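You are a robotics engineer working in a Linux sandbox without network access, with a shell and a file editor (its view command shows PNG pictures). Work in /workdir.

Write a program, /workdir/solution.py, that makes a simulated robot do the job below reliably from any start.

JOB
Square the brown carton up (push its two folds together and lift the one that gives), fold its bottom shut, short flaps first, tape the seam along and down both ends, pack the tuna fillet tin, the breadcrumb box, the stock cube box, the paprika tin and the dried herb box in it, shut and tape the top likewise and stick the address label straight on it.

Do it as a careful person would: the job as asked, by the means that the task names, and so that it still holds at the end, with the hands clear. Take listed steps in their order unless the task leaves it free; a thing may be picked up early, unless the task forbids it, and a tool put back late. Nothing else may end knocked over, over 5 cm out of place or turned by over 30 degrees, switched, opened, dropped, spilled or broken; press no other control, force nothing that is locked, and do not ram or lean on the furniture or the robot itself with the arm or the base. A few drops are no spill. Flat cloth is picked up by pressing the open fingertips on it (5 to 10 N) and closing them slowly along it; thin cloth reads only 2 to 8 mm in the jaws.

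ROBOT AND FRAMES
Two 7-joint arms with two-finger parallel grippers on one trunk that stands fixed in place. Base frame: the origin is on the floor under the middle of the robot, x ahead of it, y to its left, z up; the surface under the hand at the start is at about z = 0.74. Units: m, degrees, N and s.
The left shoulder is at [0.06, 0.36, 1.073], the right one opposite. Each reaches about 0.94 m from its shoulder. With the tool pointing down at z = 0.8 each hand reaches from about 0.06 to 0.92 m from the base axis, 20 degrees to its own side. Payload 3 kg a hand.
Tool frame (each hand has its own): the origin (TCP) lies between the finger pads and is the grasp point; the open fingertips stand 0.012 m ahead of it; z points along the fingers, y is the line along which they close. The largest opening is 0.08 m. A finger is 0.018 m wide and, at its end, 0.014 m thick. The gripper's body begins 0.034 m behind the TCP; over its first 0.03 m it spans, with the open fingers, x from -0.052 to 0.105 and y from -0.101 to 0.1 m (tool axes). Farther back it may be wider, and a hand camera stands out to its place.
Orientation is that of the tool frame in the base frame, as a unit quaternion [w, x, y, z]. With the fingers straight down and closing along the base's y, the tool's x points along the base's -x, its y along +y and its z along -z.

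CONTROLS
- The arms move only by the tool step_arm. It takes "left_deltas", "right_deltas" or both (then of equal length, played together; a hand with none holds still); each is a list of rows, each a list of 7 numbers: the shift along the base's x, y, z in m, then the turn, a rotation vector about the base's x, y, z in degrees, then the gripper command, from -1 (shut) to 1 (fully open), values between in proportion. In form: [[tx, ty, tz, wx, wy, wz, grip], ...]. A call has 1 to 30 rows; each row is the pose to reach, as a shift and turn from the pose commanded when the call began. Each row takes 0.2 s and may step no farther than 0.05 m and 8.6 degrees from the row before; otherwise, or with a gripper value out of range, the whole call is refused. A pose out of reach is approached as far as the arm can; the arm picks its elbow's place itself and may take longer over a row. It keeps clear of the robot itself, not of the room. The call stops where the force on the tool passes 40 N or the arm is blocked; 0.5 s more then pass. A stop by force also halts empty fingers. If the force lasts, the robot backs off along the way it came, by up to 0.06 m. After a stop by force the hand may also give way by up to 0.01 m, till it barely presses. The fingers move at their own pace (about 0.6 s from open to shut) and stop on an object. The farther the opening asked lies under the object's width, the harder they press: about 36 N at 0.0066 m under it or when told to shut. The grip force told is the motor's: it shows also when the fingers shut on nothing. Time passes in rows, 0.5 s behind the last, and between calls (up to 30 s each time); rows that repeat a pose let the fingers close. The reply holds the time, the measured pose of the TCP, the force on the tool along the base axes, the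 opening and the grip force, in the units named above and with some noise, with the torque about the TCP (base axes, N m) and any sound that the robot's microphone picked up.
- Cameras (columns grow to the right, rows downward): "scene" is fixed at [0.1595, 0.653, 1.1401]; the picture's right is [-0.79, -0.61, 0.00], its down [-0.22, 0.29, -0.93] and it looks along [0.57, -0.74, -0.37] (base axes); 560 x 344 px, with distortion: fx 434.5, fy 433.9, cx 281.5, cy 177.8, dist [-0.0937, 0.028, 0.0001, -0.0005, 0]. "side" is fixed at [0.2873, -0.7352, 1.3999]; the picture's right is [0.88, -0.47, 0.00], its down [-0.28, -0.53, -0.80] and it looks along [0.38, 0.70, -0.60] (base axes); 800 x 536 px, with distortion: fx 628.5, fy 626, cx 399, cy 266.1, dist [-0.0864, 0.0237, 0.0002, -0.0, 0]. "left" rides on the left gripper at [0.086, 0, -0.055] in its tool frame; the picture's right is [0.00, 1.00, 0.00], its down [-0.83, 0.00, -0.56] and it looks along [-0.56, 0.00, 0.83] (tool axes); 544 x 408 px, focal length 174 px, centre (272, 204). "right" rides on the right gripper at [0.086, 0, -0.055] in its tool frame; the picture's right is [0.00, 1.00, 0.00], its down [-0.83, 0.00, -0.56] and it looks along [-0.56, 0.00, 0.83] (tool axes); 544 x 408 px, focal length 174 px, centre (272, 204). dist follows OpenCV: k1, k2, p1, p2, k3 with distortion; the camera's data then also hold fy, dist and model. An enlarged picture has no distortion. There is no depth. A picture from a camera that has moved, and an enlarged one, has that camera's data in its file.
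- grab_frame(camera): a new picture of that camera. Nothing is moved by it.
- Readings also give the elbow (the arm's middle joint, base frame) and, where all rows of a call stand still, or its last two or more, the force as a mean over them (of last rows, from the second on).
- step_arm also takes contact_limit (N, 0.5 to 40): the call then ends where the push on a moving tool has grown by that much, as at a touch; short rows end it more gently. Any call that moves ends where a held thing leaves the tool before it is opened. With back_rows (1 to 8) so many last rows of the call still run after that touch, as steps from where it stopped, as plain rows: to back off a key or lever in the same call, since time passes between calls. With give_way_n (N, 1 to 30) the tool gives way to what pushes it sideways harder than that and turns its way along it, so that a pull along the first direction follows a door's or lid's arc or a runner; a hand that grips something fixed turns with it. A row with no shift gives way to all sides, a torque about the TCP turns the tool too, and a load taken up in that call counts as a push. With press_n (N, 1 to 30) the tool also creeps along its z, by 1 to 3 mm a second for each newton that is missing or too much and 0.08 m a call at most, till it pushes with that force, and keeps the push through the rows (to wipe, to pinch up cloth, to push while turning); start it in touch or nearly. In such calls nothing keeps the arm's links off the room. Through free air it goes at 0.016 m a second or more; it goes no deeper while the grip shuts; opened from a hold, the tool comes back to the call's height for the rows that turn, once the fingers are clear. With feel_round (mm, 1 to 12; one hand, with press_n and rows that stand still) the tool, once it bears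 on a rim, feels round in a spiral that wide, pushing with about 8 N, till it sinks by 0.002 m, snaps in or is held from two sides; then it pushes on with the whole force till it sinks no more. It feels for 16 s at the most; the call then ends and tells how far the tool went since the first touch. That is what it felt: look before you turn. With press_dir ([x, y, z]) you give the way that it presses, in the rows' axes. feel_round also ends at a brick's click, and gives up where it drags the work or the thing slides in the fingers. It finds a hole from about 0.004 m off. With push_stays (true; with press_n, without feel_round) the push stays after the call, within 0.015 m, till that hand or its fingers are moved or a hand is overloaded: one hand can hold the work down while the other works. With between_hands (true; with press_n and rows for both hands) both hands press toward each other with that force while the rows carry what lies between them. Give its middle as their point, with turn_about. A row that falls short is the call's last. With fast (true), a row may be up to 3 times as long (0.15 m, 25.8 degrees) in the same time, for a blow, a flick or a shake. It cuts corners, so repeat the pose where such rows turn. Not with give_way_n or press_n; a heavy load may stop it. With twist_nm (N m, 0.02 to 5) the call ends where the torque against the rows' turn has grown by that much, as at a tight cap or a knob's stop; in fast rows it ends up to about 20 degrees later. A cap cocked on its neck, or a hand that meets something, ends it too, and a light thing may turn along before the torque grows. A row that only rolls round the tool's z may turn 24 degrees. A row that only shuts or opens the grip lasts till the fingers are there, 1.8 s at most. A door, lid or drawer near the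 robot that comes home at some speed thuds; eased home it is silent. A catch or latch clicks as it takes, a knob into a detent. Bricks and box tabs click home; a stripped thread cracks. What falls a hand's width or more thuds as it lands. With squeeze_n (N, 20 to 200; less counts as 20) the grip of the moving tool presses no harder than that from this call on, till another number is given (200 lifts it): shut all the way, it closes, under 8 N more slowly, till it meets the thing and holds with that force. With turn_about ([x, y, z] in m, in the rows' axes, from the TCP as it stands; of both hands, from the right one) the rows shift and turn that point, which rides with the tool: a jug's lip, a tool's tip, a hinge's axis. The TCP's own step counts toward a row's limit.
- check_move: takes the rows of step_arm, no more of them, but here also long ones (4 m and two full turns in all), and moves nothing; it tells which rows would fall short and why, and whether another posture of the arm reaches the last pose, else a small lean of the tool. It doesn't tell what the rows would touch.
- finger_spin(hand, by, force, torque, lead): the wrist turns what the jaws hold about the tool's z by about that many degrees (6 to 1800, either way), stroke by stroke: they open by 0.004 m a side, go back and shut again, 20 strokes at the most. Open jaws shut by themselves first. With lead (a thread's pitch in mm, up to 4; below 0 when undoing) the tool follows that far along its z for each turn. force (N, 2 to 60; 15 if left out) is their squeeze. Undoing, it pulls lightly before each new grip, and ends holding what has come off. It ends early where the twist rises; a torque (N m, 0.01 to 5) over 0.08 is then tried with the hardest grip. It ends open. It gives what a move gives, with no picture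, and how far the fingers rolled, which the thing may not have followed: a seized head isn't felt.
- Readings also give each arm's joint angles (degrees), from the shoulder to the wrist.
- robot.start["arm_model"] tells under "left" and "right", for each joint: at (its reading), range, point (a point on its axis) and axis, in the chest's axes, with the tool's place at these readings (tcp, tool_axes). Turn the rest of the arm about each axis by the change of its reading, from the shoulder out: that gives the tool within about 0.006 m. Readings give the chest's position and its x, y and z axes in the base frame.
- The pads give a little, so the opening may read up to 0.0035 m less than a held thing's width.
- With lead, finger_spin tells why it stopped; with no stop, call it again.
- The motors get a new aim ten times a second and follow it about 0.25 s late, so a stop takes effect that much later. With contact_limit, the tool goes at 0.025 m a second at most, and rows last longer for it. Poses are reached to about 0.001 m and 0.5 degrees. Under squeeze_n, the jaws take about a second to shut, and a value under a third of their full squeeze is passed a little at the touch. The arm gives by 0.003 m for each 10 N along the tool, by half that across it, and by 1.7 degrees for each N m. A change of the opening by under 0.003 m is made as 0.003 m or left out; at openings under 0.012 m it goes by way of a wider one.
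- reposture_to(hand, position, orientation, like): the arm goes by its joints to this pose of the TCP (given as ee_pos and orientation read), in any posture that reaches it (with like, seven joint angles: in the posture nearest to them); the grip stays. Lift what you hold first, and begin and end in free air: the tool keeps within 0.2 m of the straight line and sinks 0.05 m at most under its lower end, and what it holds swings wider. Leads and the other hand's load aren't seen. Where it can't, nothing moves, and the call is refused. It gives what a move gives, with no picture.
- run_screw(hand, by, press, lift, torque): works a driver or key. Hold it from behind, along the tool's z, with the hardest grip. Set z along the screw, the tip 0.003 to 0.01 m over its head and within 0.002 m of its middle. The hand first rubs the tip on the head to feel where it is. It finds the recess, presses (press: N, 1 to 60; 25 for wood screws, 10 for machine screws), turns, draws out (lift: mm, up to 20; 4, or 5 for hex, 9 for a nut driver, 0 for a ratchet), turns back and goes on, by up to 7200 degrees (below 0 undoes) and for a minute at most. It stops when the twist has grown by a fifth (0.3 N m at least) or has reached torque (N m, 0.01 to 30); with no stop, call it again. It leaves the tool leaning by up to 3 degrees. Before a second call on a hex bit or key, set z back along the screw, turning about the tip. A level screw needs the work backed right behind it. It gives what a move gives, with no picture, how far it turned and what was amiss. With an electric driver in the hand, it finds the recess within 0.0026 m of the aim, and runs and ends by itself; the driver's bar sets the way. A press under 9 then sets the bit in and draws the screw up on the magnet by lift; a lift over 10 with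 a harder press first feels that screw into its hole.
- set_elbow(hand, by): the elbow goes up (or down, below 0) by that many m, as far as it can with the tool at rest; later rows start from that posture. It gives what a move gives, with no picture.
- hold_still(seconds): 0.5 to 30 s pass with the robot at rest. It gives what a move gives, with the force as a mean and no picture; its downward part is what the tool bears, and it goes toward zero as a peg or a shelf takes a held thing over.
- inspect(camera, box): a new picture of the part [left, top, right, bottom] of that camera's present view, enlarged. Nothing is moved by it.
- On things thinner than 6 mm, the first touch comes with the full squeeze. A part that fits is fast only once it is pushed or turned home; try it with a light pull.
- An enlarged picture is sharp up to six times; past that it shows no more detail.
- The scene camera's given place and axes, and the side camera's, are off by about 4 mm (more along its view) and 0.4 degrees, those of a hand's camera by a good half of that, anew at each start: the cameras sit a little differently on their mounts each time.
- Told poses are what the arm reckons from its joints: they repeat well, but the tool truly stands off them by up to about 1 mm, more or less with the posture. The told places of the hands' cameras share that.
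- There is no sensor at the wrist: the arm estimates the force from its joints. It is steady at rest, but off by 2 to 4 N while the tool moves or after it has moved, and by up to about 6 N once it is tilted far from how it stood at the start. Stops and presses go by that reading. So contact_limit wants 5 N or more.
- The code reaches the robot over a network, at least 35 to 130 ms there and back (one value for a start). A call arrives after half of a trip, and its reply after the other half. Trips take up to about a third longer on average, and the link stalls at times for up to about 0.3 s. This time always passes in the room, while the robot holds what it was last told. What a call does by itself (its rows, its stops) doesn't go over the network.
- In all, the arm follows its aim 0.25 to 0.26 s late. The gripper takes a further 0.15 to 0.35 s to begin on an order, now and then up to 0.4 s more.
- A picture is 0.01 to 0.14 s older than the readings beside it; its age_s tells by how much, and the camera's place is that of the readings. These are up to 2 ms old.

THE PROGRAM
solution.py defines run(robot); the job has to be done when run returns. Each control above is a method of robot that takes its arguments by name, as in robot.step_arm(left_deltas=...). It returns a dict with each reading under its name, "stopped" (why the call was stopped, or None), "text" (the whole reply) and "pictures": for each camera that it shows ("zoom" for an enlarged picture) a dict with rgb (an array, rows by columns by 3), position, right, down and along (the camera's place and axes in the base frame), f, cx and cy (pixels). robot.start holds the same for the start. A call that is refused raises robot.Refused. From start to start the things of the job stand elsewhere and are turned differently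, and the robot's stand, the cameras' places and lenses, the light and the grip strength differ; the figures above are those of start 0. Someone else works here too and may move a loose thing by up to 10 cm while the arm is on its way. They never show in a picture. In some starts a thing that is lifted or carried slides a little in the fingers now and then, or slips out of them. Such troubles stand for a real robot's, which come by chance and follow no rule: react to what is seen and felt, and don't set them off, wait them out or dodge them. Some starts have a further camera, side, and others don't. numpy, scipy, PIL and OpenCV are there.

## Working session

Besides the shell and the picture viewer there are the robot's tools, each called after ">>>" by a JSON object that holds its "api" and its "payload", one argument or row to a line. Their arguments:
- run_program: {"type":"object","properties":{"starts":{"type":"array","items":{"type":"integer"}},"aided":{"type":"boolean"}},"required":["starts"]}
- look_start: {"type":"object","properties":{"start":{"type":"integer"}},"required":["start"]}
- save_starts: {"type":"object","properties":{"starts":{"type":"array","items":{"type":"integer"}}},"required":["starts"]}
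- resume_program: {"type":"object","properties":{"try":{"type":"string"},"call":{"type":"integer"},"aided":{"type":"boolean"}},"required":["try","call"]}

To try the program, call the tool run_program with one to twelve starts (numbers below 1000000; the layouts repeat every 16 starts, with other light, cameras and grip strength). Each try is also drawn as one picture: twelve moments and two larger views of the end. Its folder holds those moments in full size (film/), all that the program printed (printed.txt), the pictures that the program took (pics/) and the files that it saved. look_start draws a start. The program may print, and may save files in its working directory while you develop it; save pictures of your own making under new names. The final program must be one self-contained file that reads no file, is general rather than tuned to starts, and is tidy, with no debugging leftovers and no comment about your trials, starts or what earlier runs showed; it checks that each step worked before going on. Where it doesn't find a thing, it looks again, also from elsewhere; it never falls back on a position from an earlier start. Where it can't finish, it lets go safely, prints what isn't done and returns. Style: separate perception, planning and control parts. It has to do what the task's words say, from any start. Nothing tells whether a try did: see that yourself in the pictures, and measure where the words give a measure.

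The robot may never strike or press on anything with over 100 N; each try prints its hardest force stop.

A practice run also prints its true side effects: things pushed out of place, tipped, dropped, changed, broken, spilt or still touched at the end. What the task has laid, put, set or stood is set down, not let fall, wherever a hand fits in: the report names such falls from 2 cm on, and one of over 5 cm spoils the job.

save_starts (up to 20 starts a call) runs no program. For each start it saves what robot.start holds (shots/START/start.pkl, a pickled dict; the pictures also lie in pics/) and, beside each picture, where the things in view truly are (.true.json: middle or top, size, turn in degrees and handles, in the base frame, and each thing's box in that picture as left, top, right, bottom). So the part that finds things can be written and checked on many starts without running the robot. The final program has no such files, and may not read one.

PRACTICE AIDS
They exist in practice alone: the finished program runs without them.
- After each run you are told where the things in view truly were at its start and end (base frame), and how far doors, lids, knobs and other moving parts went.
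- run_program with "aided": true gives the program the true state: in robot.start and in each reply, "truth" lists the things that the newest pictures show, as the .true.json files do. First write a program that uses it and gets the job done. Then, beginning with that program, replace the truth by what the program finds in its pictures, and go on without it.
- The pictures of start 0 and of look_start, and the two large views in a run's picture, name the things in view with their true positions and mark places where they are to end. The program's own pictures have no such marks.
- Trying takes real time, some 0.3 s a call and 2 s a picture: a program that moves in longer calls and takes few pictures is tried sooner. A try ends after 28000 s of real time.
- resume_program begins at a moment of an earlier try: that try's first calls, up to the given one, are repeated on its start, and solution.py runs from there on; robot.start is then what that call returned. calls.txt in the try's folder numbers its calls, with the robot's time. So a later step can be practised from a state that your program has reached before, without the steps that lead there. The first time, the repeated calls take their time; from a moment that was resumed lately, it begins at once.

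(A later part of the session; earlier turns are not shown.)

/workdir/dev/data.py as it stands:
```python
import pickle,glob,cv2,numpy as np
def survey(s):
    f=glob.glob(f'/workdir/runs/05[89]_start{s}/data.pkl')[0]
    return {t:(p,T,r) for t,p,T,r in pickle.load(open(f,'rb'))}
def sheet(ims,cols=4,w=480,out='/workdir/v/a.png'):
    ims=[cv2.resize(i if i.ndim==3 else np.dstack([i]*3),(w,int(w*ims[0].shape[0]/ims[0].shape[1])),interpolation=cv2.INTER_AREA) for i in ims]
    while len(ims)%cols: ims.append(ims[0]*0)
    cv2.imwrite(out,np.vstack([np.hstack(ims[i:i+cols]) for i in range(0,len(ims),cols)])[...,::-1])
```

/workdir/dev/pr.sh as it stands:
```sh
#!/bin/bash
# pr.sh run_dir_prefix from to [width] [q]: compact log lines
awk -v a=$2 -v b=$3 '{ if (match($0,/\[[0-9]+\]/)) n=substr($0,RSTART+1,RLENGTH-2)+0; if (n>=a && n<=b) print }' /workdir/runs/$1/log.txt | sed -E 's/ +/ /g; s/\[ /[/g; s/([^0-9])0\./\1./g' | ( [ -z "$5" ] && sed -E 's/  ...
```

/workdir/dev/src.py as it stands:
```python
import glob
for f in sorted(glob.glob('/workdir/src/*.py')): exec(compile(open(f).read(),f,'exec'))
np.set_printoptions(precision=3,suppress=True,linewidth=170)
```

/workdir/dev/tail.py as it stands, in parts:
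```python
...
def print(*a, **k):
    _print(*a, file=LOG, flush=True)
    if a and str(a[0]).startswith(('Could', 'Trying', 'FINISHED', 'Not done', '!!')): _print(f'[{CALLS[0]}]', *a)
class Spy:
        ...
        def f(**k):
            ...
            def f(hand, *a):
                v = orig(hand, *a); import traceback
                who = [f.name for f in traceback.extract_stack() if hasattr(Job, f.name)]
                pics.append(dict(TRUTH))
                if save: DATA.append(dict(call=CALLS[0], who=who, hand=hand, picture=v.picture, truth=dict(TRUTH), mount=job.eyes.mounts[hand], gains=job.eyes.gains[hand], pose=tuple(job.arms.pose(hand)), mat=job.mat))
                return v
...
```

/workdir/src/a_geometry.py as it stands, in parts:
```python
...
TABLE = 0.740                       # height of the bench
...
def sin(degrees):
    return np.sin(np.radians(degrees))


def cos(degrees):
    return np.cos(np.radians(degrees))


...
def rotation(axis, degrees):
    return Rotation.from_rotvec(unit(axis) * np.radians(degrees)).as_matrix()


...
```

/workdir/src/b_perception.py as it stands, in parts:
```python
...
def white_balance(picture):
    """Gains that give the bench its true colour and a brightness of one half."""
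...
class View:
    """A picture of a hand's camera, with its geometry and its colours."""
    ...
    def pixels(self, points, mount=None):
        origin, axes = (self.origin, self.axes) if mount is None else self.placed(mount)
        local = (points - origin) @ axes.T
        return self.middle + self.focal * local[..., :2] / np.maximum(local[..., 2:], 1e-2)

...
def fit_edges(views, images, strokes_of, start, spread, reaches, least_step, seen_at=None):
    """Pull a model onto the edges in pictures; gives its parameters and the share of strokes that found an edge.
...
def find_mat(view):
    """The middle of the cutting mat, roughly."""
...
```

```bash
cd /workdir && dev/pr.sh 085_start115 283 300 200 q;  for r in 114 118; do echo == $r; grep -E "^==|R p" runs/085_start$r/log.txt | awk '{ if ($0 ~ /^==/) print; else { match($0,/R p.*/); s=substr($0,RSTART); match(s,/q-?[0-9]+,-?[0-9]+,-?[0-9]+/); q=substr(s,RSTART+1,RLENGTH-1); split(q,a,","); if (a[2]<3) print $1,$2,substr(s,1,24),q } }' | head -48 | tr -s ' ' | cut -c1-80; done; grep -n "class Clutter" -A62 src/b_perception.py
```

```text
 [283] pick R p[.712 .015 .769] F[-1 1 0] o41 g42 q6,69,39,66,-43,59,-9 
 [284] pick R p[.712 .015 .849] F[-1 0 -2] o41 g42 q3,62,43,70,-42,64,-9 
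 [285] put R p[.638 -.153 .9 ] F[0 -1 -1] o41 g42 q-32,41,58,110,-43,54,-44 
 [286] put R p[.64 -.312 .88 ] F[0 0 0] o41 g42 q-50,38,57,118,-43,49,-58 
 [287] put R p[.64 -.313 .811] F[0 1 0] o41 g41 q-44,44,49,116,-50,43,-54 
 [288] put R p[.64 -.313 .811] F[0 1 0] o52 g0 q-44,44,49,116,-50,43,-54 
 [289] put R p[.64 -.312 .92 ] F[1 -1 -1] o52 g0 q-53,34,62,118,-38,52,-60 
 [290] shows_inside R p[.639 -.221 .957] F[0 -2 -1] o52 g0 q-45,33,65,114,-36,57,-53 
 lies_in [291] True
== 11 pack the dried herb box [291] t=585.2 real 630
 [292] approach R p[.64 -.621 1.079] F[0 0 0] o52 g0 q-75,27,60,96,-24,72,-49 
 [293] search L p[.68 .069 1.05 ] F[0 1 2] o80 g0 q11,26,18,86,-9,69,30 
 [295] look_closely L p[.64 .62 1.08] F[1 1 0] o80 g0 q-26,15,2,97,0,68,-64 
 [296] look_closely R p[.815 -.141 .964] F[1 -1 0] o40 g0 q-25,62,65,76,-62,60,-152 
 [297] look_closely R p[.823 -.12 .922] F[0 -1 -2] o40 g0 q-21,66,62,73,-65,56,-157 
 [299] approach R p[.648 -.6 1.079] F[-1 2 -2] o40 g0 q-75,27,62,97,-25,71,-53 
 [300] approach R p[.641 -.62 1.08 ] F[0 1 -1] o40 g0 q-74,26,60,96,-24,71,-49 
== 114
== 0 look the bench over [0] t=0.0 real 0
[1] survey R p[ 0.601 -0.3 1.05 4,1,2
== 1 square the carton up [10] t=14.2 real 19
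== 2 stand the carton on end [38] t=81.1 real 110
== 3 fold the bottom's short flaps [52] t=113.0 real 155
[65] fold_short_flaps R p[ 0.529 -0.284 0.997 1,-7,8
[70] fold_short_flaps R p[ 0.587 -0.293 1.056 0,-2,7
== 4 shut and tape the bottom [84] t=174.1 real 226
[145] roll R p[ 0.469 -0.312 1.058 -14,2,-10
[146] roll R p[ 0.458 -0.312 1.058 -14,0,-10
[147] roll R p[ 0.446 -0.311 1.058 -15,-1,-10
[148] roll R p[ 0.435 -0.311 1.058 -15,-3,-11
[149] roll R p[ 0.423 -0.311 1.058 -16,-5,-11
[150] roll R p[ 0.412 -0.31 1.058 -16,-6,-12
[151] roll R p[ 0.378 -0.31 1.033 -17,-7,-13
[152] roll R p[ 0.387 -0.309 1.033 -16,-6,-12
[153] roll R p[ 0.389 -0.309 1.033 -16,-5,-12
[154] roll R p[ 0.391 -0.309 1.034 -16,-5,-12
[155] roll R p[ 0.393 -0.31 1.033 -16,-5,-12
[156] roll R p[ 0.393 -0.31 1.033 -16,-5,-12
[157] roll R p[ 0.395 -0.309 1.033 -16,-4,-12
[158] roll R p[ 0.396 -0.31 1.008 -16,0,-12
[159] roll R p[ 0.407 -0.309 1.015 -16,0,-12
[160] roll R p[ 0.417 -0.31 1.022 -15,0,-12
[161] roll R p[ 0.383 -0.31 1.023 -16,-4,-13
[178] looks_taped R p[ 0.518 -0.311 1. -5,-9,11
== 5 turn the carton over [183] t=356.3 real 462
== 6 spread the top's long flaps [200] t=403.4 real 498
== 7 pack the tuna fillet tin [209] t=422.2 real 514
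== 8 pack the breadcrumb box [226] t=460.8 real 543
== 9 pack the stock cube box [253] t=525.2 real 589
== 10 pack the paprika tin [283] t=588.0 real 635
== 11 pack the dried herb box [314] t=658.1 real 689
== 12 fold the top's short flaps [331] t=693.8 real 730
[336] fold_short_flaps R p[ 0.529 -0.278 0.924 -94,-7,104
[337] fold_short_flaps R p[ 0.606 -0.28 0.846 -122,-33,131
[338] fold_short_flaps R p[ 0.599 -0.281 0.836 -122,-33,132
[339] fold_short_flaps R p[ 0.59 -0.28 0.814 -125,-34,136
[340] fold_short_flaps R p[ 0.587 -0.281 0.893 -114,-25,123
[341] fold_short_flaps R p[ 0.587 -0.28 0.983 -101,-12,109
[342] locate R p[ 0.642 -0.467 1.111 -139,-20,114
[346] fold_short_flaps R p[ 0.748 -0.275 0.924 -132,-49,127
[347] fold_short_flaps R p[ 0.672 -0.273 0.846 -125,-45,129
[348] fold_short_flaps R p[ 0.677 -0.273 0.837 -126,-47,130
[349] fold_short_flaps R p[ 0.687 -0.273 0.815 -129,-50,132
[350] fold_short_flaps R p[ 0.69 -0.274 0.893 -124,-44,125
[351] fold_short_flaps R p[ 0.69 -0.273 0.983 -120,-36,118
[352] locate R p[ 0.635 -0.466 1.11 -136,-19,112
== 118
== 0 look the bench over [0] t=0.0 real 0
[1] survey R p[ 0.599 -0.3 1.05 4,0,2
== 1 square the carton up [10] t=14.7 real 19
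== 2 stand the carton on end [38] t=81.5 real 108
[39] stand_up R p[ 0.467 -0.368 1.022 -51,-57,70
[40] stand_up R p[ 0.529 -0.371 0.909 -77,-70,101
[41] stand_up R p[ 0.536 -0.371 0.922 -78,-70,99
[42] stand_up R p[ 0.702 -0.381 1.011 -121,-58,96
[43] stand_up R p[ 0.629 -0.372 0.99 -108,-66,86
[44] stand_up R p[ 0.63 -0.372 0.975 -108,-67,88
[45] stand_up R p[ 0.63 -0.372 0.975 -108,-67,88
[46] stand_up R p[ 0.63 -0.372 1.045 -108,-64,81
[47] stand_up R p[ 0.639 -0.62 1.08 -143,-53,91
== 3 fold the bottom's short flaps [52] t=113.4 real 147
[65] fold_short_flaps R p[ 0.53 -0.287 0.998 1,-7,8
[70] fold_short_flaps R p[ 0.589 -0.296 1.057 0,-2,7
== 4 shut and tape the bottom [84] t=175.8 real 216
[150] roll R p[ 0.44 -0.33 1.058 -20,1,-8
[151] roll R p[ 0.429 -0.331 1.058 -21,0,-8
[152] roll R p[ 0.417 -0.331 1.058 -21,-2,-8
[153] roll R p[ 0.384 -0.332 1.034 -22,-2,-10
[154] roll R p[ 0.392 -0.332 1.033 -22,-1,-10
[155] roll R p[ 0.394 -0.332 1.033 -22,-1,-10
[156] roll R p[ 0.395 -0.332 1.033 -22,-1,-9
[157] roll R p[ 0.397 -0.332 1.034 -21,0,-9
[162] roll R p[ 0.396 -0.332 1.028 -21,0,-10
[179] looks_taped R p[ 0.522 -0.327 1. -5,-9,9
== 5 turn the carton over [184] t=362.5 real 450
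== 6 spread the top's long flaps [202] t=411.8 real 489
== 7 pack the tuna fillet tin [211] t=430.8 real 505
== 8 pack the breadcrumb box [228] t=471.4 real 535
== 9 pack the stock cube box [260] t=538.7 real 588
== 10 pack the paprika tin [277] t=578.5 real 616
== 11 pack the dried herb box [320] t=687.9 real 715
== 12 fold the top's short flaps [350] t=747.1 real 776
[355] fold_short_flaps R p[ 0.528 -0.278 0.925 -86,-12,97
[356] fold_short_flaps R p[ 0.605 -0.28 0.847 -120,-34,129
[357] fold_short_flaps R p[ 0.598 -0.28 0.838 -120,-34,130
[358] fold_short_flaps R p[ 0.59 -0.28 0.816 -122,-36,133
[359] fold_short_flaps R p[ 0.586 -0.28 0.893 -112,-26,121
[360] fold_short_flaps R p[ 0.586 -0.28 0.984 -97,-14,104
[361] locate R p[ 0.641 -0.467 1.111 -138,-21,112
[365] fold_short_flaps R p[ 0.749 -0.274 0.924 -131,-50,125
[366] fold_short_flaps R p[ 0.672 -0.273 0.846 -124,-46,127
[367] fold_short_flaps R p[ 0.679 -0.273 0.838 -125,-48,128
[368] fold_short_flaps R p[ 0.687 -0.273 0.816 -127,-51,130
[369] fold_short_flaps R p[ 0.69 -0.274 0.894 -123,-44,124
[370] fold_short_flaps R p[ 0.691 -0.273 0.984 -119,-37,117
318:class Clutter:
319-    """Whatever else stands on the bench. Its height is not seen, so wide things count as tall."""
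320-    CELL = 0.004
321-
322-    def __init__(self, mat):
323-        self.points = grid(np.arange(0.52, 0.98, self.CELL), mat[1] + np.arange(0.05, 0.75, self.CELL), TABLE)
324-        self.taken = np.zeros(self.points.shape[:2], bool)
325-        self.gap = np.ones(self.taken.shape)
326-
327-    def update(self, view, known):
328-        """Take in the part of the bench that this view shows, leaving out the known boxes."""
329-        patterned = cv2.morphologyEx(view.brightness, cv2.MORPH_GRADIENT, np.ones((3, 3))) > 0.12 * view.brightness
330-        other = morph((view.unlike["brown"] > 0.07) | (view.brightness < 0.24) | patterned, cv2.MORPH_OPEN, 3)
331-        for box in known:
332-            other &= ~view.covered(replace(box, size=tuple(np.add(box.size, 0.016))))
333-        other = morph(other, cv2.MORPH_CLOSE, 9)
334-        levels = [view.pixels(self.points + Z * height) for height in (0.01, 0.025)]
335-        taken = np.all([view.sample(other, pixels) > 0.5 for pixels in levels], axis=0)
336-        self.taken = morph(np.where(view.shows(levels[0]) & view.shows(levels[1]), taken, self.taken), cv2.MORPH_OPEN, 5)
337-        inward, outward = (cv2.distanceTransform(mask.astype(np.uint8), cv2.DIST_L2, 3) for mask in (self.taken, ~self.taken))
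338-        self.gap = (np.minimum(outward, 100) - inward) * self.CELL
339-
340-    def distance(self, points):
341-        cells = np.clip(np.round((points - self.points[0, 0])[..., :2] / self.CELL), 0, np.subtract(self.gap.shape, 1))
342-        gap = self.gap[cells[..., 0].astype(int), cells[..., 1].astype(int)]
343-        return np.maximum(gap, points[..., 2] - TABLE - np.maximum(0.056, -gap))
344-
345-
346-def panel_strokes():
347-    """Short strokes along the edges of a panel, in its own half-edges, and the two faces that meet at each."""
348-    strokes, faces = [], []
349-    for axis, count in ((0, 14), (1, 7)):
350-        for side, face, place in product((-1, 1), (-1, 1), np.linspace(-0.88, 0.88, count)):
351-            direction, first, second = np.eye(3)[axis], np.eye(3)[1 - axis] * side, Z * face
352-            strokes.append([first + second + direction * (place + step) for step in (0, 0.02)])
353-            faces.append([first, second])
354-    return np.array(strokes), np.array(faces)
355-
356-
357-PANEL_STROKES, PANEL_FACES = panel_strokes()
358-
359-
360-def carton_strokes(carton):
361-    panels = carton.panels()
362-    return (panels[:, None, None, 0] + np.einsum("sek,pkd->psed", PANEL_STROKES, panels[:, 1:])).reshape(-1, 2, 3)
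363-
364-
365-def carton_outline(carton, eye):
366-    """Which of the carton's strokes stand out against something well behind them, seen from this point."""
367-    panels, points = carton.panels(), carton_strokes(carton)[:, 0]
368-    normals = np.einsum("sek,pkd->psed", PANEL_FACES, panels[:, 1:]).reshape(-1, 2, 3)
369-    normals /= np.linalg.norm(normals, axis=2, keepdims=True)
370-    rays = (points - eye) / np.linalg.norm(points - eye, axis=1, keepdims=True)
371-    facing = np.einsum("sed,sd->se", normals, rays)
372-    outward = normals.sum(axis=1) - rays * facing.sum(axis=1, keepdims=True)
373-    probes = points + 0.004 * outward / (np.linalg.norm(outward, axis=1, keepdims=True) + 1e-9) + 0.012 * rays
374-    inverses = np.linalg.inv(panels[:, 1:])
375-    starts = np.einsum("pd,pdk->pk", eye - panels[:, 0], inverses)[:, None]
376-    spans = np.einsum("sd,pdk->psk", probes - eye, inverses) + 1e-12
377-    low, high = (-np.sign(spans) - starts) / spans, (np.sign(spans) - starts) / spans
378-    blocked = low.max(axis=2) < np.minimum(high.min(axis=2), 1)
379-    return (facing[:, 0] * facing[:, 1] < 0) & ~blocked.any(axis=0)
380-
```

View /workdir/runs/085_start115/film.png

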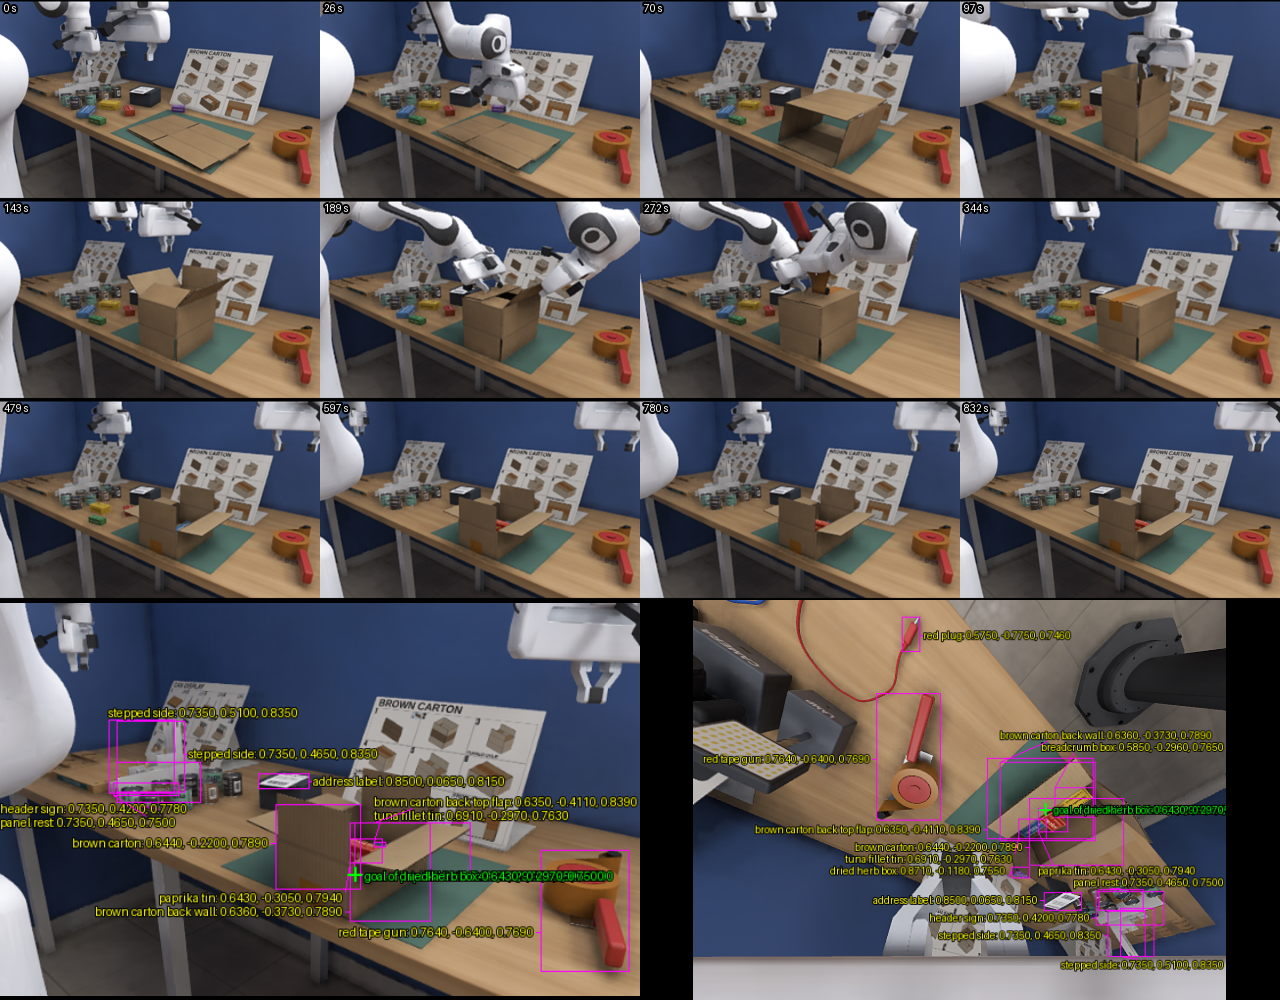

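```bash
cd /workdir/dev && ls ../runs/085_start115/pics | head -20 | tr '\n' ' '; python -c "
from data import *
R='/workdir/runs/085_start115/pics/'
fs=sorted(glob.glob(R+'*.png'))
print([f[-14:] for f in fs[-26:]])
ims=[cv2.imread(f)[...,::-1] for f in fs if 'right' in f][:2]+[cv2.imread(f)[...,::-1] for f in fs[-24:-20]]
sheet(ims,3,544)"
```

```text
000_left.json 000_left.png 000_right.json 000_right.png 000_scene.json 000_scene.png 000_side.json 000_side.png 002_left.json 002_left.png 003_right.json 003_right.png 006_zoom.json 006_zoom.png 007_zoom.json 007_zoom.png 009_zoom.json 009_zoom.png 012_zoom.json 012_zoom.png ['s/304_zoom.png', 's/316_zoom.png', 's/319_zoom.png', 's/323_zoom.png', 's/334_zoom.png', 's/337_zoom.png', 's/342_zoom.png', 's/346_zoom.png', 's/349_zoom.png', 's/352_zoom.png', 's/359_zoom.png', 's/363_zoom.png', 's/371_zoom.png', 's/374_zoom.png', 's/380_zoom.png', 's/381_zoom.png', 's/385_zoom.png', 's/389_zoom.png', 's/397_zoom.png', 's/400_zoom.png', 's/405_zoom.png', 's/406_zoom.png', 's/411_zoom.png', 's/415_zoom.png', 's/422_zoom.png', 's/426_zoom.png']
```

View /workdir/v/a.png

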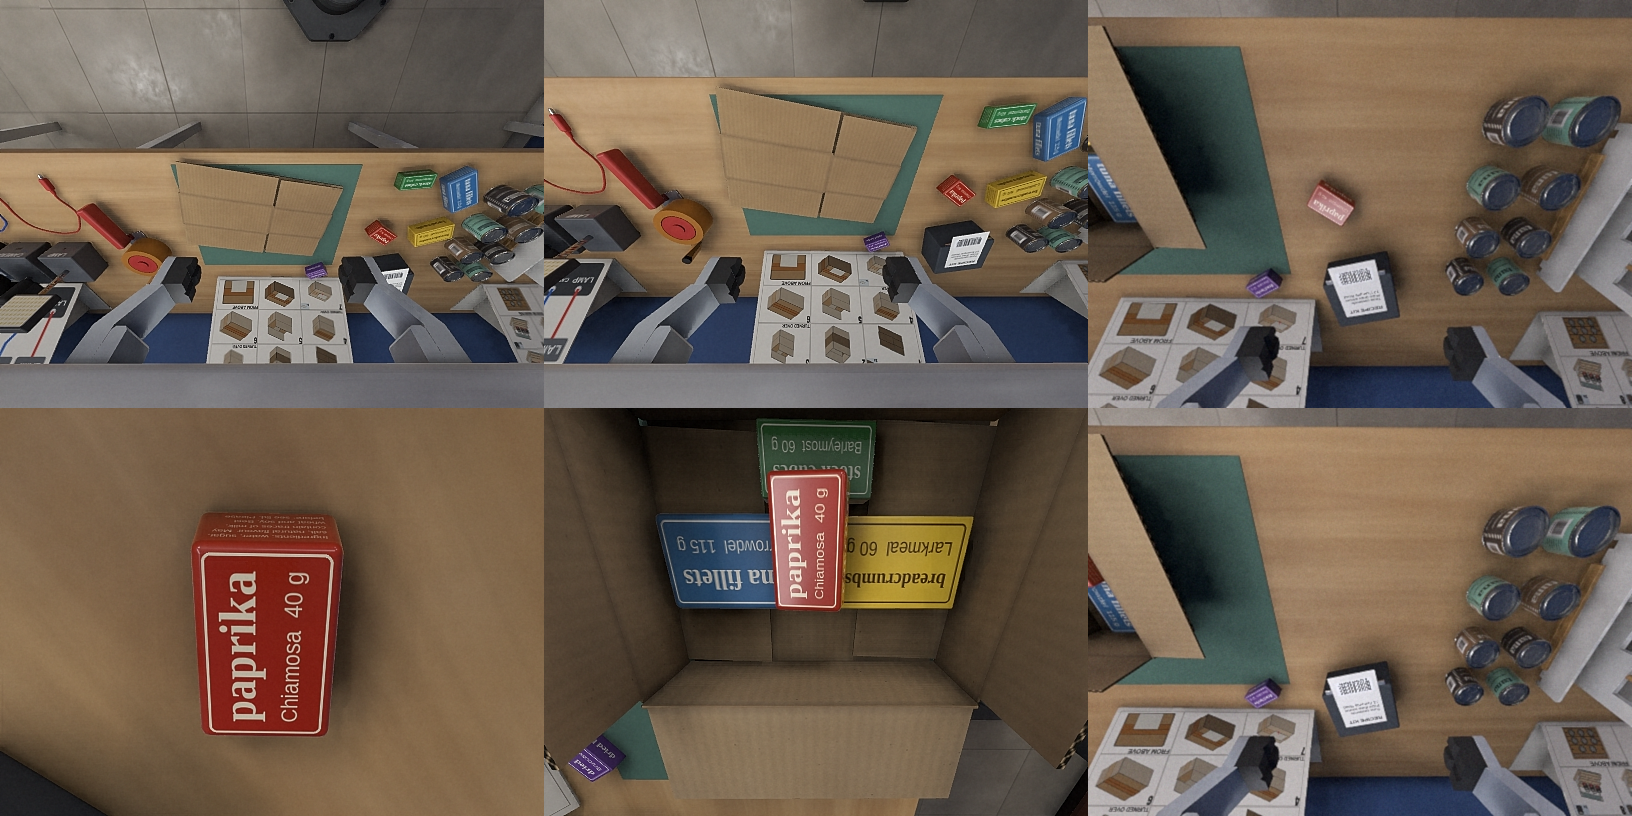

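```bash
cd /workdir/dev && sed -n 1,75p ../src/b_perception.py; cat > t_card.py <<'EOF'
exec(open('src.py').read())
import json,glob
def load(f):
    j=json.load(open(f[:-4]+'.json')); j['rgb']=cv2.imread(f)[...,::-1].copy(); return j
print(json.load(open('/workdir/runs/085_start115/pics/003_right.json')))
EOF
python t_card.py
```

```text
# =============================================================================
# Perception
# =============================================================================

WOOD = np.array([0.418, 0.335, 0.247])      # shares of red, green and blue in the bench
# Each colour is a stretch, from pale to deep, in the plane of
# (red less blue, green less their mean), both as shares of the sum.
COLOURS = {
    "blue": ((-0.045, -0.003), (-0.32, -0.012)),
    "yellow": ((0.075, 0.020), (0.38, 0.095)),
    "green": ((0.000, 0.028), (-0.03, 0.220)),
    "red": ((0.045, -0.020), (0.55, -0.200)),
    "purple": ((-0.018, -0.032), (-0.14, -0.200)),
    "brown": ((0.150, 0.001), (0.23, 0.001)),
    "orange": ((0.330, -0.008), (0.55, -0.030)),
    "mat": ((-0.045, 0.055), (-0.075, 0.070)),
    "grey": ((-0.020, 0.000), (0.02, 0.000)),
}
PACKAGING = dict(zip(GOODS, ("blue", "yellow", "green", "red", "purple")))
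FRINGES = {"red": "purple", "yellow": "green", "green": "mat"}      # colour: whose blurred rim mimics it


def morph(mask, operation, size):
    kernel = cv2.getStructuringElement(cv2.MORPH_ELLIPSE, (size, size))
    return cv2.morphologyEx(mask.astype(np.uint8), operation, kernel) > 0


def hulls(mask, least_area):
    contours = cv2.findContours(mask.astype(np.uint8), cv2.RETR_EXTERNAL, cv2.CHAIN_APPROX_SIMPLE)[0]
    return [cv2.convexHull(c)[:, 0].astype(float) for c in contours if cv2.contourArea(c) >= least_area]


def white_balance(picture):
    """Gains that give the bench its true colour and a brightness of one half."""
    rgb = picture["rgb"].astype(np.float32) / 255
    hue, saturation, value = cv2.split(cv2.cvtColor(rgb, cv2.COLOR_RGB2HSV))
    wood = rgb[(hue > 15) & (hue < 50) & (saturation > 0.28) & (saturation < 0.6) & (value > 0.25)]
    if len(wood) < 2000:
        return np.ones(3, np.float32)
    total = wood.sum(axis=1, keepdims=True)
    return (WOOD / np.median(wood / total, axis=0) * 1.5 / np.median(total)).astype(np.float32)


class View:
    """A picture of a hand's camera, with its geometry and its colours."""

    def __init__(self, picture, gains, mount):
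        self.picture = picture
        self.focal = picture["f"]
        self.middle = np.array([picture["cx"], picture["cy"]]) - 0.5
        self.origin, self.axes = self.placed(mount)
        rgb = cv2.GaussianBlur(picture["rgb"].astype(np.float32) / 255 * gains, (0, 0), 0.7)
        red, green, blue = cv2.split(rgb)
        total = red + green + blue + 0.01
        self.shape = total.shape
        self.brightness = total / 3
        warm, leafy = (red - blue) / total, (green - (red + blue) / 2) / total * 2.5
        self.warm, self.leafy, self.deep_red = warm, leafy, (warm > 0.12) & (leafy < -0.17)
        self.greener = 3 * (green - red * WOOD[1] / WOOD[0])        # than wood or cardboard, in light or shade
        self.tone = np.dstack([self.greener, 2 * (blue - red * WOOD[2] / WOOD[0]), self.brightness])
        self.unlike = {}
        for colour, ((x0, y0), (x1, y1)) in COLOURS.items():
            x, y, dx, dy = warm - x0, leafy - y0 * 2.5, x1 - x0, (y1 - y0) * 2.5
            depth = np.clip((x * dx + y * dy) / (dx * dx + dy * dy), 0, 1)
            self.unlike[colour] = np.hypot(x - depth * dx, y - depth * dy)
        self.least_unlike = np.min(list(self.unlike.values()), axis=0)
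        self.white = (self.brightness > 0.55) & (self.unlike["grey"] < 0.07)

    def placed(self, mount):
        """The camera's place and axes, given the shift and turn of its mount."""
        axes = np.array([self.picture[name] for name in ("right", "down", "along")])
        turn = Rotation.from_rotvec(np.radians(mount[3:])).as_matrix()
        return np.array(self.picture["position"]) + mount[:3] @ axes, turn @ axes
{'position': [0.514, -0.2998, 1.1042], 'right': [-0.0015, 1.0, 0.0016], 'down': [0.8276, 0.0004, 0.5613], 'along': [0.5613, 0.0021, -0.8276], 'f': 174.3, 'cx': 272.0, 'cy': 204.0, 'age_s': 0.104}
```

```bash
cd /workdir/dev && sed -n 75,272p ../src/b_perception.py
```

```text
        return np.array(self.picture["position"]) + mount[:3] @ axes, turn @ axes

    def pixels(self, points, mount=None):
        origin, axes = (self.origin, self.axes) if mount is None else self.placed(mount)
        local = (points - origin) @ axes.T
        return self.middle + self.focal * local[..., :2] / np.maximum(local[..., 2:], 1e-2)

    def on_plane(self, pixels, z):
        rays = (np.asarray(pixels, float) - self.middle) / self.focal @ self.axes[:2] + self.axes[2]
        return self.origin + rays * (z - self.origin[2]) / np.minimum(rays[..., 2:], -1e-3)

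    def scale(self, points):
        """Pixels per metre at these points."""
        return self.focal / np.maximum((points - self.origin) @ self.axes[2], 1e-2)

    def shows(self, pixels, margin=0):
        return np.all((pixels >= margin) & (pixels <= np.array(self.shape[::-1]) - 1 - margin), axis=-1)

    def sample(self, image, pixels):
        places = pixels.reshape(len(pixels), -1, 2).astype(np.float32)
        values = cv2.remap(image.astype(np.float32), places, None, cv2.INTER_LINEAR)
        return values.reshape(pixels.shape[:-1] + image.shape[2:])

    def mask(self, colour):
        return (self.unlike[colour] <= self.least_unlike) & (self.brightness > 0.1)

    def share(self, colour, points):
        """How much of each of these points shows this colour."""
        return self.sample(self.mask(colour), self.pixels(points))

    def outlines(self, colour, least_area):
        """The convex outlines of the patches of one colour."""
        mask = self.mask(colour)
        if colour in FRINGES:
            mask &= ~morph(morph(self.mask(FRINGES[colour]), cv2.MORPH_OPEN, 5), cv2.MORPH_DILATE, 7)
        mask |= self.white & morph(morph(mask, cv2.MORPH_OPEN, 3), cv2.MORPH_DILATE, 9)       # print and gloss
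        core = morph(morph(mask, cv2.MORPH_CLOSE, 3), cv2.MORPH_OPEN, 5)
        rim = self.unlike[colour] < np.minimum(self.unlike["brown"], self.unlike["mat"])
        return hulls(morph(core, cv2.MORPH_CLOSE, 9) | (morph(core, cv2.MORPH_DILATE, 5) & rim), least_area)

    def inside(self, outline):
        return cv2.fillConvexPoly(np.zeros(self.shape, np.uint8), outline.astype(np.int32), 1) > 0

    def covered(self, box):
        """The part of the picture that a box takes up."""
        return self.inside(cv2.convexHull(self.pixels(box.corners()).astype(np.float32))[:, 0])

    def edges_near(self, ends, reach, image):
        """For short strokes in the picture: their normals, the offset of the best edge and its strength."""
        tangents = ends[:, 1] - ends[:, 0]
        tangents /= np.linalg.norm(tangents, axis=1, keepdims=True) + 1e-9
        normals = tangents[:, ::-1] * [1, -1]
        offsets = np.arange(-reach - 1.5, reach + 1.6, 0.5)
        places = ends[:, :1] + normals[:, None] * offsets[:, None]
        profile = np.mean([self.sample(image, places + tangents[:, None] * slide) for slide in (-3, -1, 1, 3)], axis=0)
        steps = np.linalg.norm((profile[:, 6:] - profile[:, :-6]).reshape(len(ends), len(offsets) - 6, -1), axis=2)
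        best = np.argmax(steps * (1 - 0.4 * (offsets[3:-3] / reach) ** 2), axis=1)
        return normals, offsets[3:-3][best], steps.max(axis=1) * self.shows(places[:, [0, -1]], 3).all(axis=1)


def fit_box(view, outline, size, height_spread=0.0, shaded=0.0):
    """The box of this size that fits an outline, which may lack this share of its sides; and the misfit in metres."""
    angles = np.arange(0, 360, 10)
    directions = np.array([cos(angles), sin(angles)])
    extent = (outline @ directions).max(axis=0)

    def box_of(values):
        return Box(at_height(values, TABLE + size[2] / 2 + height_spread * abs(values[3])), values[2], size)

    def misfit(values):
        corners = box_of(values).corners()
        reach = view.pixels(corners) @ directions
        whole, top = reach.max(axis=0), reach[1::2].max(axis=0)
        excess = whole - extent - shaded * np.clip(whole - extent, 0, whole - top)
        return np.r_[excess / view.scale(corners[1]) * 1000, values[3]]

    rough = view.on_plane(outline.mean(axis=0), TABLE + size[2] / 2)
    best = min((least_squares(misfit, (*rough[:2], yaw, 0.1), loss="soft_l1", x_scale=(0.01, 0.01, 10, 1), max_nfev=25)
                for yaw in (0, 60, 120)), key=lambda result: result.cost)
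    return box_of(best.x), np.sqrt(np.mean(best.fun ** 2)) / 1000


def fit_edges(views, images, strokes_of, start, spread, reaches, least_step, seen_at=None):
    """Pull a model onto the edges in pictures; gives its parameters and the share of strokes that found an edge.

    strokes_of(parameters) gives for each view the pixels of both ends of short strokes along the model's edges,
    seen_at(parameters) those of them that should show, and spread how far each parameter may be off.
    """
    start, spread = np.array(start, float), np.array(spread, float)
    parameters, support = start, 0.0
    for reach in reaches:
        matches, expected = [], 0
        seen = seen_at(parameters) if seen_at else [True] * len(views)
        for view, image, ends, wanted in zip(views, images, strokes_of(parameters), seen):
            chosen = np.flatnonzero(wanted & view.shows(ends[:, 0], reach + 5))
            normals, offsets, steps = view.edges_near(ends[chosen] if len(chosen) else ends[:1], reach, image)
            found = np.flatnonzero(steps[:len(chosen)] > least_step)
            targets = ends[chosen[found], 0] + normals[found] * offsets[found, None]
            matches.append((chosen[found], normals[found], targets))
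            expected += len(chosen)

        def misfits(values):
            return np.concatenate([np.sum((ends[chosen, 0] - targets) * normals, axis=1)
                                   for ends, (chosen, normals, targets) in zip(strokes_of(values), matches)])

        weights = 0.4 / np.sqrt(1 + (misfits(parameters) / (0.4 * reach)) ** 2)
        scaled = least_squares(lambda v: np.r_[misfits(start + v * spread) * weights, v],
                               (parameters - start) / spread, loss="soft_l1", f_scale=0.5, max_nfev=4).x
        parameters = start + scaled * spread
        support = np.sum(np.abs(misfits(parameters)) < 2) / max(expected, 1)
    return parameters, support


def rectangle_strokes(centre, yaw, size, count=24):
    corners = centre + (np.array([[-1, -1, 0], [1, -1, 0], [1, 1, 0], [-1, 1, 0]]) * [*size, 0] / 2) @ rotation(Z, yaw).T
    sides = np.roll(corners, -1, axis=0) - corners
    shares = np.linspace(0.05, 0.95, count)[:, None] + [0, 0.01]
    return (corners[:, None, None] + sides[:, None, None] * shares[..., None]).reshape(-1, 2, 3)


Gun = namedtuple("Gun", "hub yaw")
Seat = namedtuple("Seat", "sag sink slide")     # how far the gun has turned, and slid along the fingers and its handle


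def find_mat(view):
    """The middle of the cutting mat, roughly."""
    cell = 0.005
    points = grid(np.arange(0.3, 1.1, cell), np.arange(-0.9, 0.5, cell), MAT)
    cover = cv2.boxFilter(view.share("mat", points), -1, tuple(round(side / cell) for side in MAT_SIZE[::-1]),
                          borderType=cv2.BORDER_CONSTANT)
    return points[cover >= 0.99 * cover.max()].mean(axis=0) if cover.max() > 0.12 else None


def calibrate_mounts(views, hands, mat):
    """How each hand's camera sits on its mount, from how the views disagree about the mat; and the mat's middle."""
    def mounts_of(values):
        return dict(zip(HANDS, values[5:].reshape(2, 6)))

    def strokes_of(values):
        strokes = rectangle_strokes(at_height(values, MAT - 0.001), values[2], values[3:5], 40)
        return [view.pixels(strokes, mounts_of(values)[hand]) for view, hand in zip(views, hands)]

    values, _ = fit_edges(views, [np.clip(view.greener, 0, 0.6) for view in views], strokes_of,
                          np.r_[mat[:2], 0, MAT_SIZE, np.zeros(12)],
                          [0.03, 0.03, 2, 0.0015, 0.0015] + [0.002, 0.002, 0.003, 0.2, 0.2, 0.2] * 2,
                          (14, 10, 6, 4, 3, 2, 2), 0.15)
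    return mounts_of(values), at_height(values, MAT)


def find_good(view, name, thorough=False):
    """The packet of this name on the bench; a thorough search also finds it on its side or on top of something."""
    length, width, height = GOODS[name]
    found = []
    for outline in view.outlines(PACKAGING[name], 60):
        middle = view.on_plane(outline.mean(axis=0), TABLE + height / 2)
        area = cv2.contourArea(outline.astype(np.float32)) / view.scale(middle) ** 2
        inside = view.inside(outline)
        coloured = view.mask(PACKAGING[name])[inside]
        if not (0.4 < area / (length * width) < 5 and middle[0] < BACK_EDGE and view.shows(outline, 2).all()
                and coloured.mean() > 0.25 and np.mean(coloured | view.white[inside]) > 0.6
                and np.median(view.brightness[inside]) > 0.22):
            continue
        surround = view.covered(Box(middle, 0, (0.14, 0.14, height))) & ~inside
        if middle[0] > CARD_ROW and view.mask("grey")[surround].mean() > 0.35:      # a drawing on a card
            continue
        found.append(fit_box(view, outline, GOODS[name], shaded=0.3))
        if thorough and found[-1][1] > 0.002:
            found.append(fit_box(view, outline, GOODS[name], shaded=0.7))
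        if thorough and found[-1][1] > 0.002:
            for size in ((length, width, height), (length, height, width), (width, height, length)):
                box, misfit = fit_box(view, outline, size, 0.03, 0.7)
                found.append((box, 1.5 * misfit + 0.001))
    box, misfit = min(found, key=lambda item: item[1], default=(None, 1))
    return box if misfit < 0.0045 else None


def find_gun(view):
    """The tape gun on the bench, by the red hub of its roll and its red handle."""
    cell = 0.004
    points = grid(np.arange(0.45, 1.0, cell), np.arange(-1.0, 0.3, cell), GUN_TOP)
    radii = np.hypot(*np.mgrid[-12:13, -12:13]) * cell
    disc, ring = radii < HUB - cell, (radii > HUB + cell) & (radii < ROLL - cell)
    likeness = cv2.filter2D(view.sample(view.deep_red, view.pixels(points)), -1, disc / disc.sum() - ring / ring.sum())
    if likeness.max() < 0.8:
        return None
    angles = np.arange(0, 360, 10)[:, None] + [0, 1]
    rim = np.stack([cos(angles), sin(angles), 0 * angles], axis=-1) * HUB
    values, _ = fit_edges([view], [view.greener], lambda v: [view.pixels(at_height(v, GUN_TOP) + rim)],
                          points[likeness > 0.97 * likeness.max()].mean(axis=0)[:2], (0.01, 0.01), (8, 4, 3), 0.08)
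    hub = at_height(values, GUN_TOP)
    handle = grid(np.linspace(-0.055, 0.035, 19), np.linspace(-0.014, 0.014, 15), 0) + HANDLE_FROM_HUB
    yaws = np.arange(-135, 135, 0.5)
    cover = view.sample(view.deep_red, view.pixels(np.array([hub + handle @ rotation(Z, yaw).T for yaw in yaws]))).mean(axis=(1, 2))
    if cover.max() < 0.4:
        return None
    return Gun(hub, np.average(yaws, weights=np.maximum(cover - 0.6 * cover.max(), 0)))
```

```bash
cd /workdir/dev && cat > t_card.py <<'EOF'
exec(open('src.py').read())
import json,glob
def load(f):
    j=json.load(open(f[:-4]+'.json')); j['rgb']=cv2.imread(f)[...,::-1].copy(); return j
def strokes(v):
    x,y,w,lean,yaw=v
    R=rotation(Z,yaw); up=R@np.array([sin(lean),0,cos(lean)]); side=R@Y; o=np.array([x,y,TABLE+0.002])
    s=[[o+side*w*(t+d) for d in (0,0.01)] for t in np.linspace(-0.95,0.95,30)]
    for k in (-1,1): s+=[[o+side*w*k+up*(t+d) for d in (0,0.002)] for t in np.linspace(0.01,0.2,30)]
    return np.array(s)
for R in sorted(glob.glob('/workdir/runs/08[45]_start*'))+sorted(glob.glob('/workdir/runs/083_start*')):
    ps=[load(R+'/pics/'+n+'.png') for n in ('002_left','003_right','000_right')]
    vs=[View(p,white_balance(p),np.zeros(6)) for p in ps]
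    mat=find_mat(vs[1])
    v,s=fit_edges(vs,[v.tone for v in vs],lambda v:[w.pixels(strokes(v)) for w in vs],(0.905,mat[1],0.19,20,0),(0.03,0.03,0.03,15,3),(12,8,5,3,2),0.15)
    st=int(R.split('start')[1]); print(st%16,mat.round(3),v.round(3),round(v[1]-mat[1],3),round(s,2))
EOF
python t_card.py | sort -n
```

```text
0 [ 0.698 -0.175  0.742] [ 0.936 -0.176  0.211 27.976 -5.125] -0.001 0.87
1 [ 0.705 -0.275  0.742] [ 0.872 -0.281  0.199 45.189  0.305] -0.006 0.63
2 [ 0.7   -0.277  0.742] [ 0.954 -0.299  0.203 22.671  6.813] -0.021 0.81
2 [ 0.703 -0.275  0.742] [ 0.966 -0.289  0.203 21.796  1.105] -0.014 0.77
3 [ 0.698 -0.277  0.742] [ 0.933 -0.274  0.183 26.953  0.633] 0.004 0.76
4 [ 0.702 -0.225  0.742] [ 0.941 -0.245  0.211 29.089  4.322] -0.02 0.82
4 [ 0.703 -0.227  0.742] [ 0.941 -0.246  0.211 29.726  3.819] -0.019 0.94
5 [ 0.708 -0.275  0.742] [ 0.924 -0.262  0.19   1.466 -1.7  ] 0.013 0.57
6 [ 0.698 -0.28   0.742] [  0.892  -0.273   0.17    5.636 -13.314] 0.007 0.48
6 [ 0.701 -0.277  0.742] [ 0.872 -0.286  0.184 30.706  0.306] -0.009 0.66
7 [ 0.7   -0.272  0.742] [ 0.931 -0.285  0.191 22.059 -2.984] -0.012 0.76
9 [ 0.7   -0.28   0.742] [ 0.935 -0.275  0.194 23.984  0.22 ] 0.005 0.66
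11 [ 0.7   -0.325  0.742] [ 0.901 -0.322  0.197 25.073  1.637] 0.003 0.77
11 [ 0.701 -0.326  0.742] [ 0.901 -0.322  0.196 23.304  1.62 ] 0.004 0.74
12 [ 0.7   -0.327  0.742] [ 0.92  -0.329  0.21  28.782  7.729] -0.002 0.82
12 [ 0.7   -0.327  0.742] [ 0.92  -0.329  0.211 29.226  7.556] -0.002 0.81
12 [ 0.7   -0.327  0.742] [ 0.92  -0.329  0.211 29.32   7.5  ] -0.002 0.82
13 [ 0.694 -0.278  0.742] [ 0.968 -0.294  0.206  5.442  8.311] -0.016 0.41
13 [ 0.694 -0.278  0.742] [ 0.97  -0.292  0.213  1.199  8.611] -0.014 0.45
13 [ 0.695 -0.278  0.742] [ 0.966 -0.313  0.217 14.146 10.984] -0.035 0.49
14 [ 0.7   -0.373  0.742] [ 0.929 -0.421  0.195 28.99   8.44 ] -0.048 0.82
14 [ 0.7   -0.373  0.742] [ 0.929 -0.421  0.195 28.99   8.464] -0.048 0.83
```

```bash
cd /workdir/dev && python -c "
from data import *
R='/workdir/runs/085_start109/pics/'
fs=sorted(glob.glob(R+'1[2-5]*.png'))
print([f[-13:] for f in fs])
sheet([cv2.imread(f)[...,::-1] for f in fs[2:8]],3,480)"; dev=1; cd ..; dev/pr.sh 084_start108 428 452 130
```

```text
['/121_zoom.png', '/123_zoom.png', '131_right.png', '133_right.png', '/142_zoom.png', '/145_zoom.png', '/147_zoom.png', '/149_zoom.png', '/151_zoom.png', '/157_zoom.png', '/158_zoom.png']
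 [428] take_gun R p[.723 -.697 .921] F[2 0 1] o50 g0 
 find_gun [429] Gun(hub=array([.793, -.644, .79 ]), yaw=np.float64(19.70125320447589))
 [430] take_gun R p[.733 -.693 .816] F[0 0 0] o50 g0 
 [431] take_gun R p[.733 -.693 .771] F[1 1 -1] o50 g0 
 [432] take_gun R p[.733 -.693 .771] F[1 1 -1] o22 g27 
 [433] take_gun R p[.734 -.692 .796] F[0 1 -4] o22 g26 
 [434] lay_tape R p[.61 -.637 .932] F[1 -3 -3] o22 g26 
 [435] lay_tape R p[.638 -.47 .986] F[0 -4 1] o31 g26 
 find_seat [436] [. . .082]
Trying again: the tape gun has slipped.
 [437] withdraw_gun R p[.637 -.471 .998] F[-1 -3 1] o29 g26 
 find_seat [438] [. . .083]
 [439] withdraw_gun R p[.638 -.47 .997] F[2 -3 2] o29 g26 stopped in row 3 (right hand): the force on the tool changed by as much 
 [440] withdraw_gun R p[.637 -.471 .997] F[3 -2 4] o29 g6 
 [441] withdraw_gun R p[.639 -.47 .94 ] F[6 -4 31] o38 g26 
 [442] withdraw_gun R p[.639 -.47 .94 ] F[6 -4 31] o38 g26 
 [443] withdraw_gun R p[.638 -.471 .985] F[2 -3 3] o31 g25 
 [444] put_gun_down R p[.61 -.568 .796] F[2 -2 -2] o22 g23 
 [445] put_gun_down R p[.61 -.568 .796] F[-1 0 -1] o22 g23 
 find_seat [446] [. . .079]
 [447] put_gun_down R p[.658 -.72 .796] F[2 0 -3] o22 g23 
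 [448] put_gun_down R p[.658 -.719 .77 ] F[1 -1 0] o22 g23 
 [449] put_gun_down R p[.658 -.72 .77 ] F[0 0 0] o50 g0 
 [450] put_gun_down R p[.658 -.72 1.05 ] F[-1 0 -2] o50 g0 
 [451] seal L p[.569 -.315 .852] F[0 2 12] o60 g0 
 [452] locate R p[.641 -.487 1.11 ] F[1 -2 -1] o80 g0 
```

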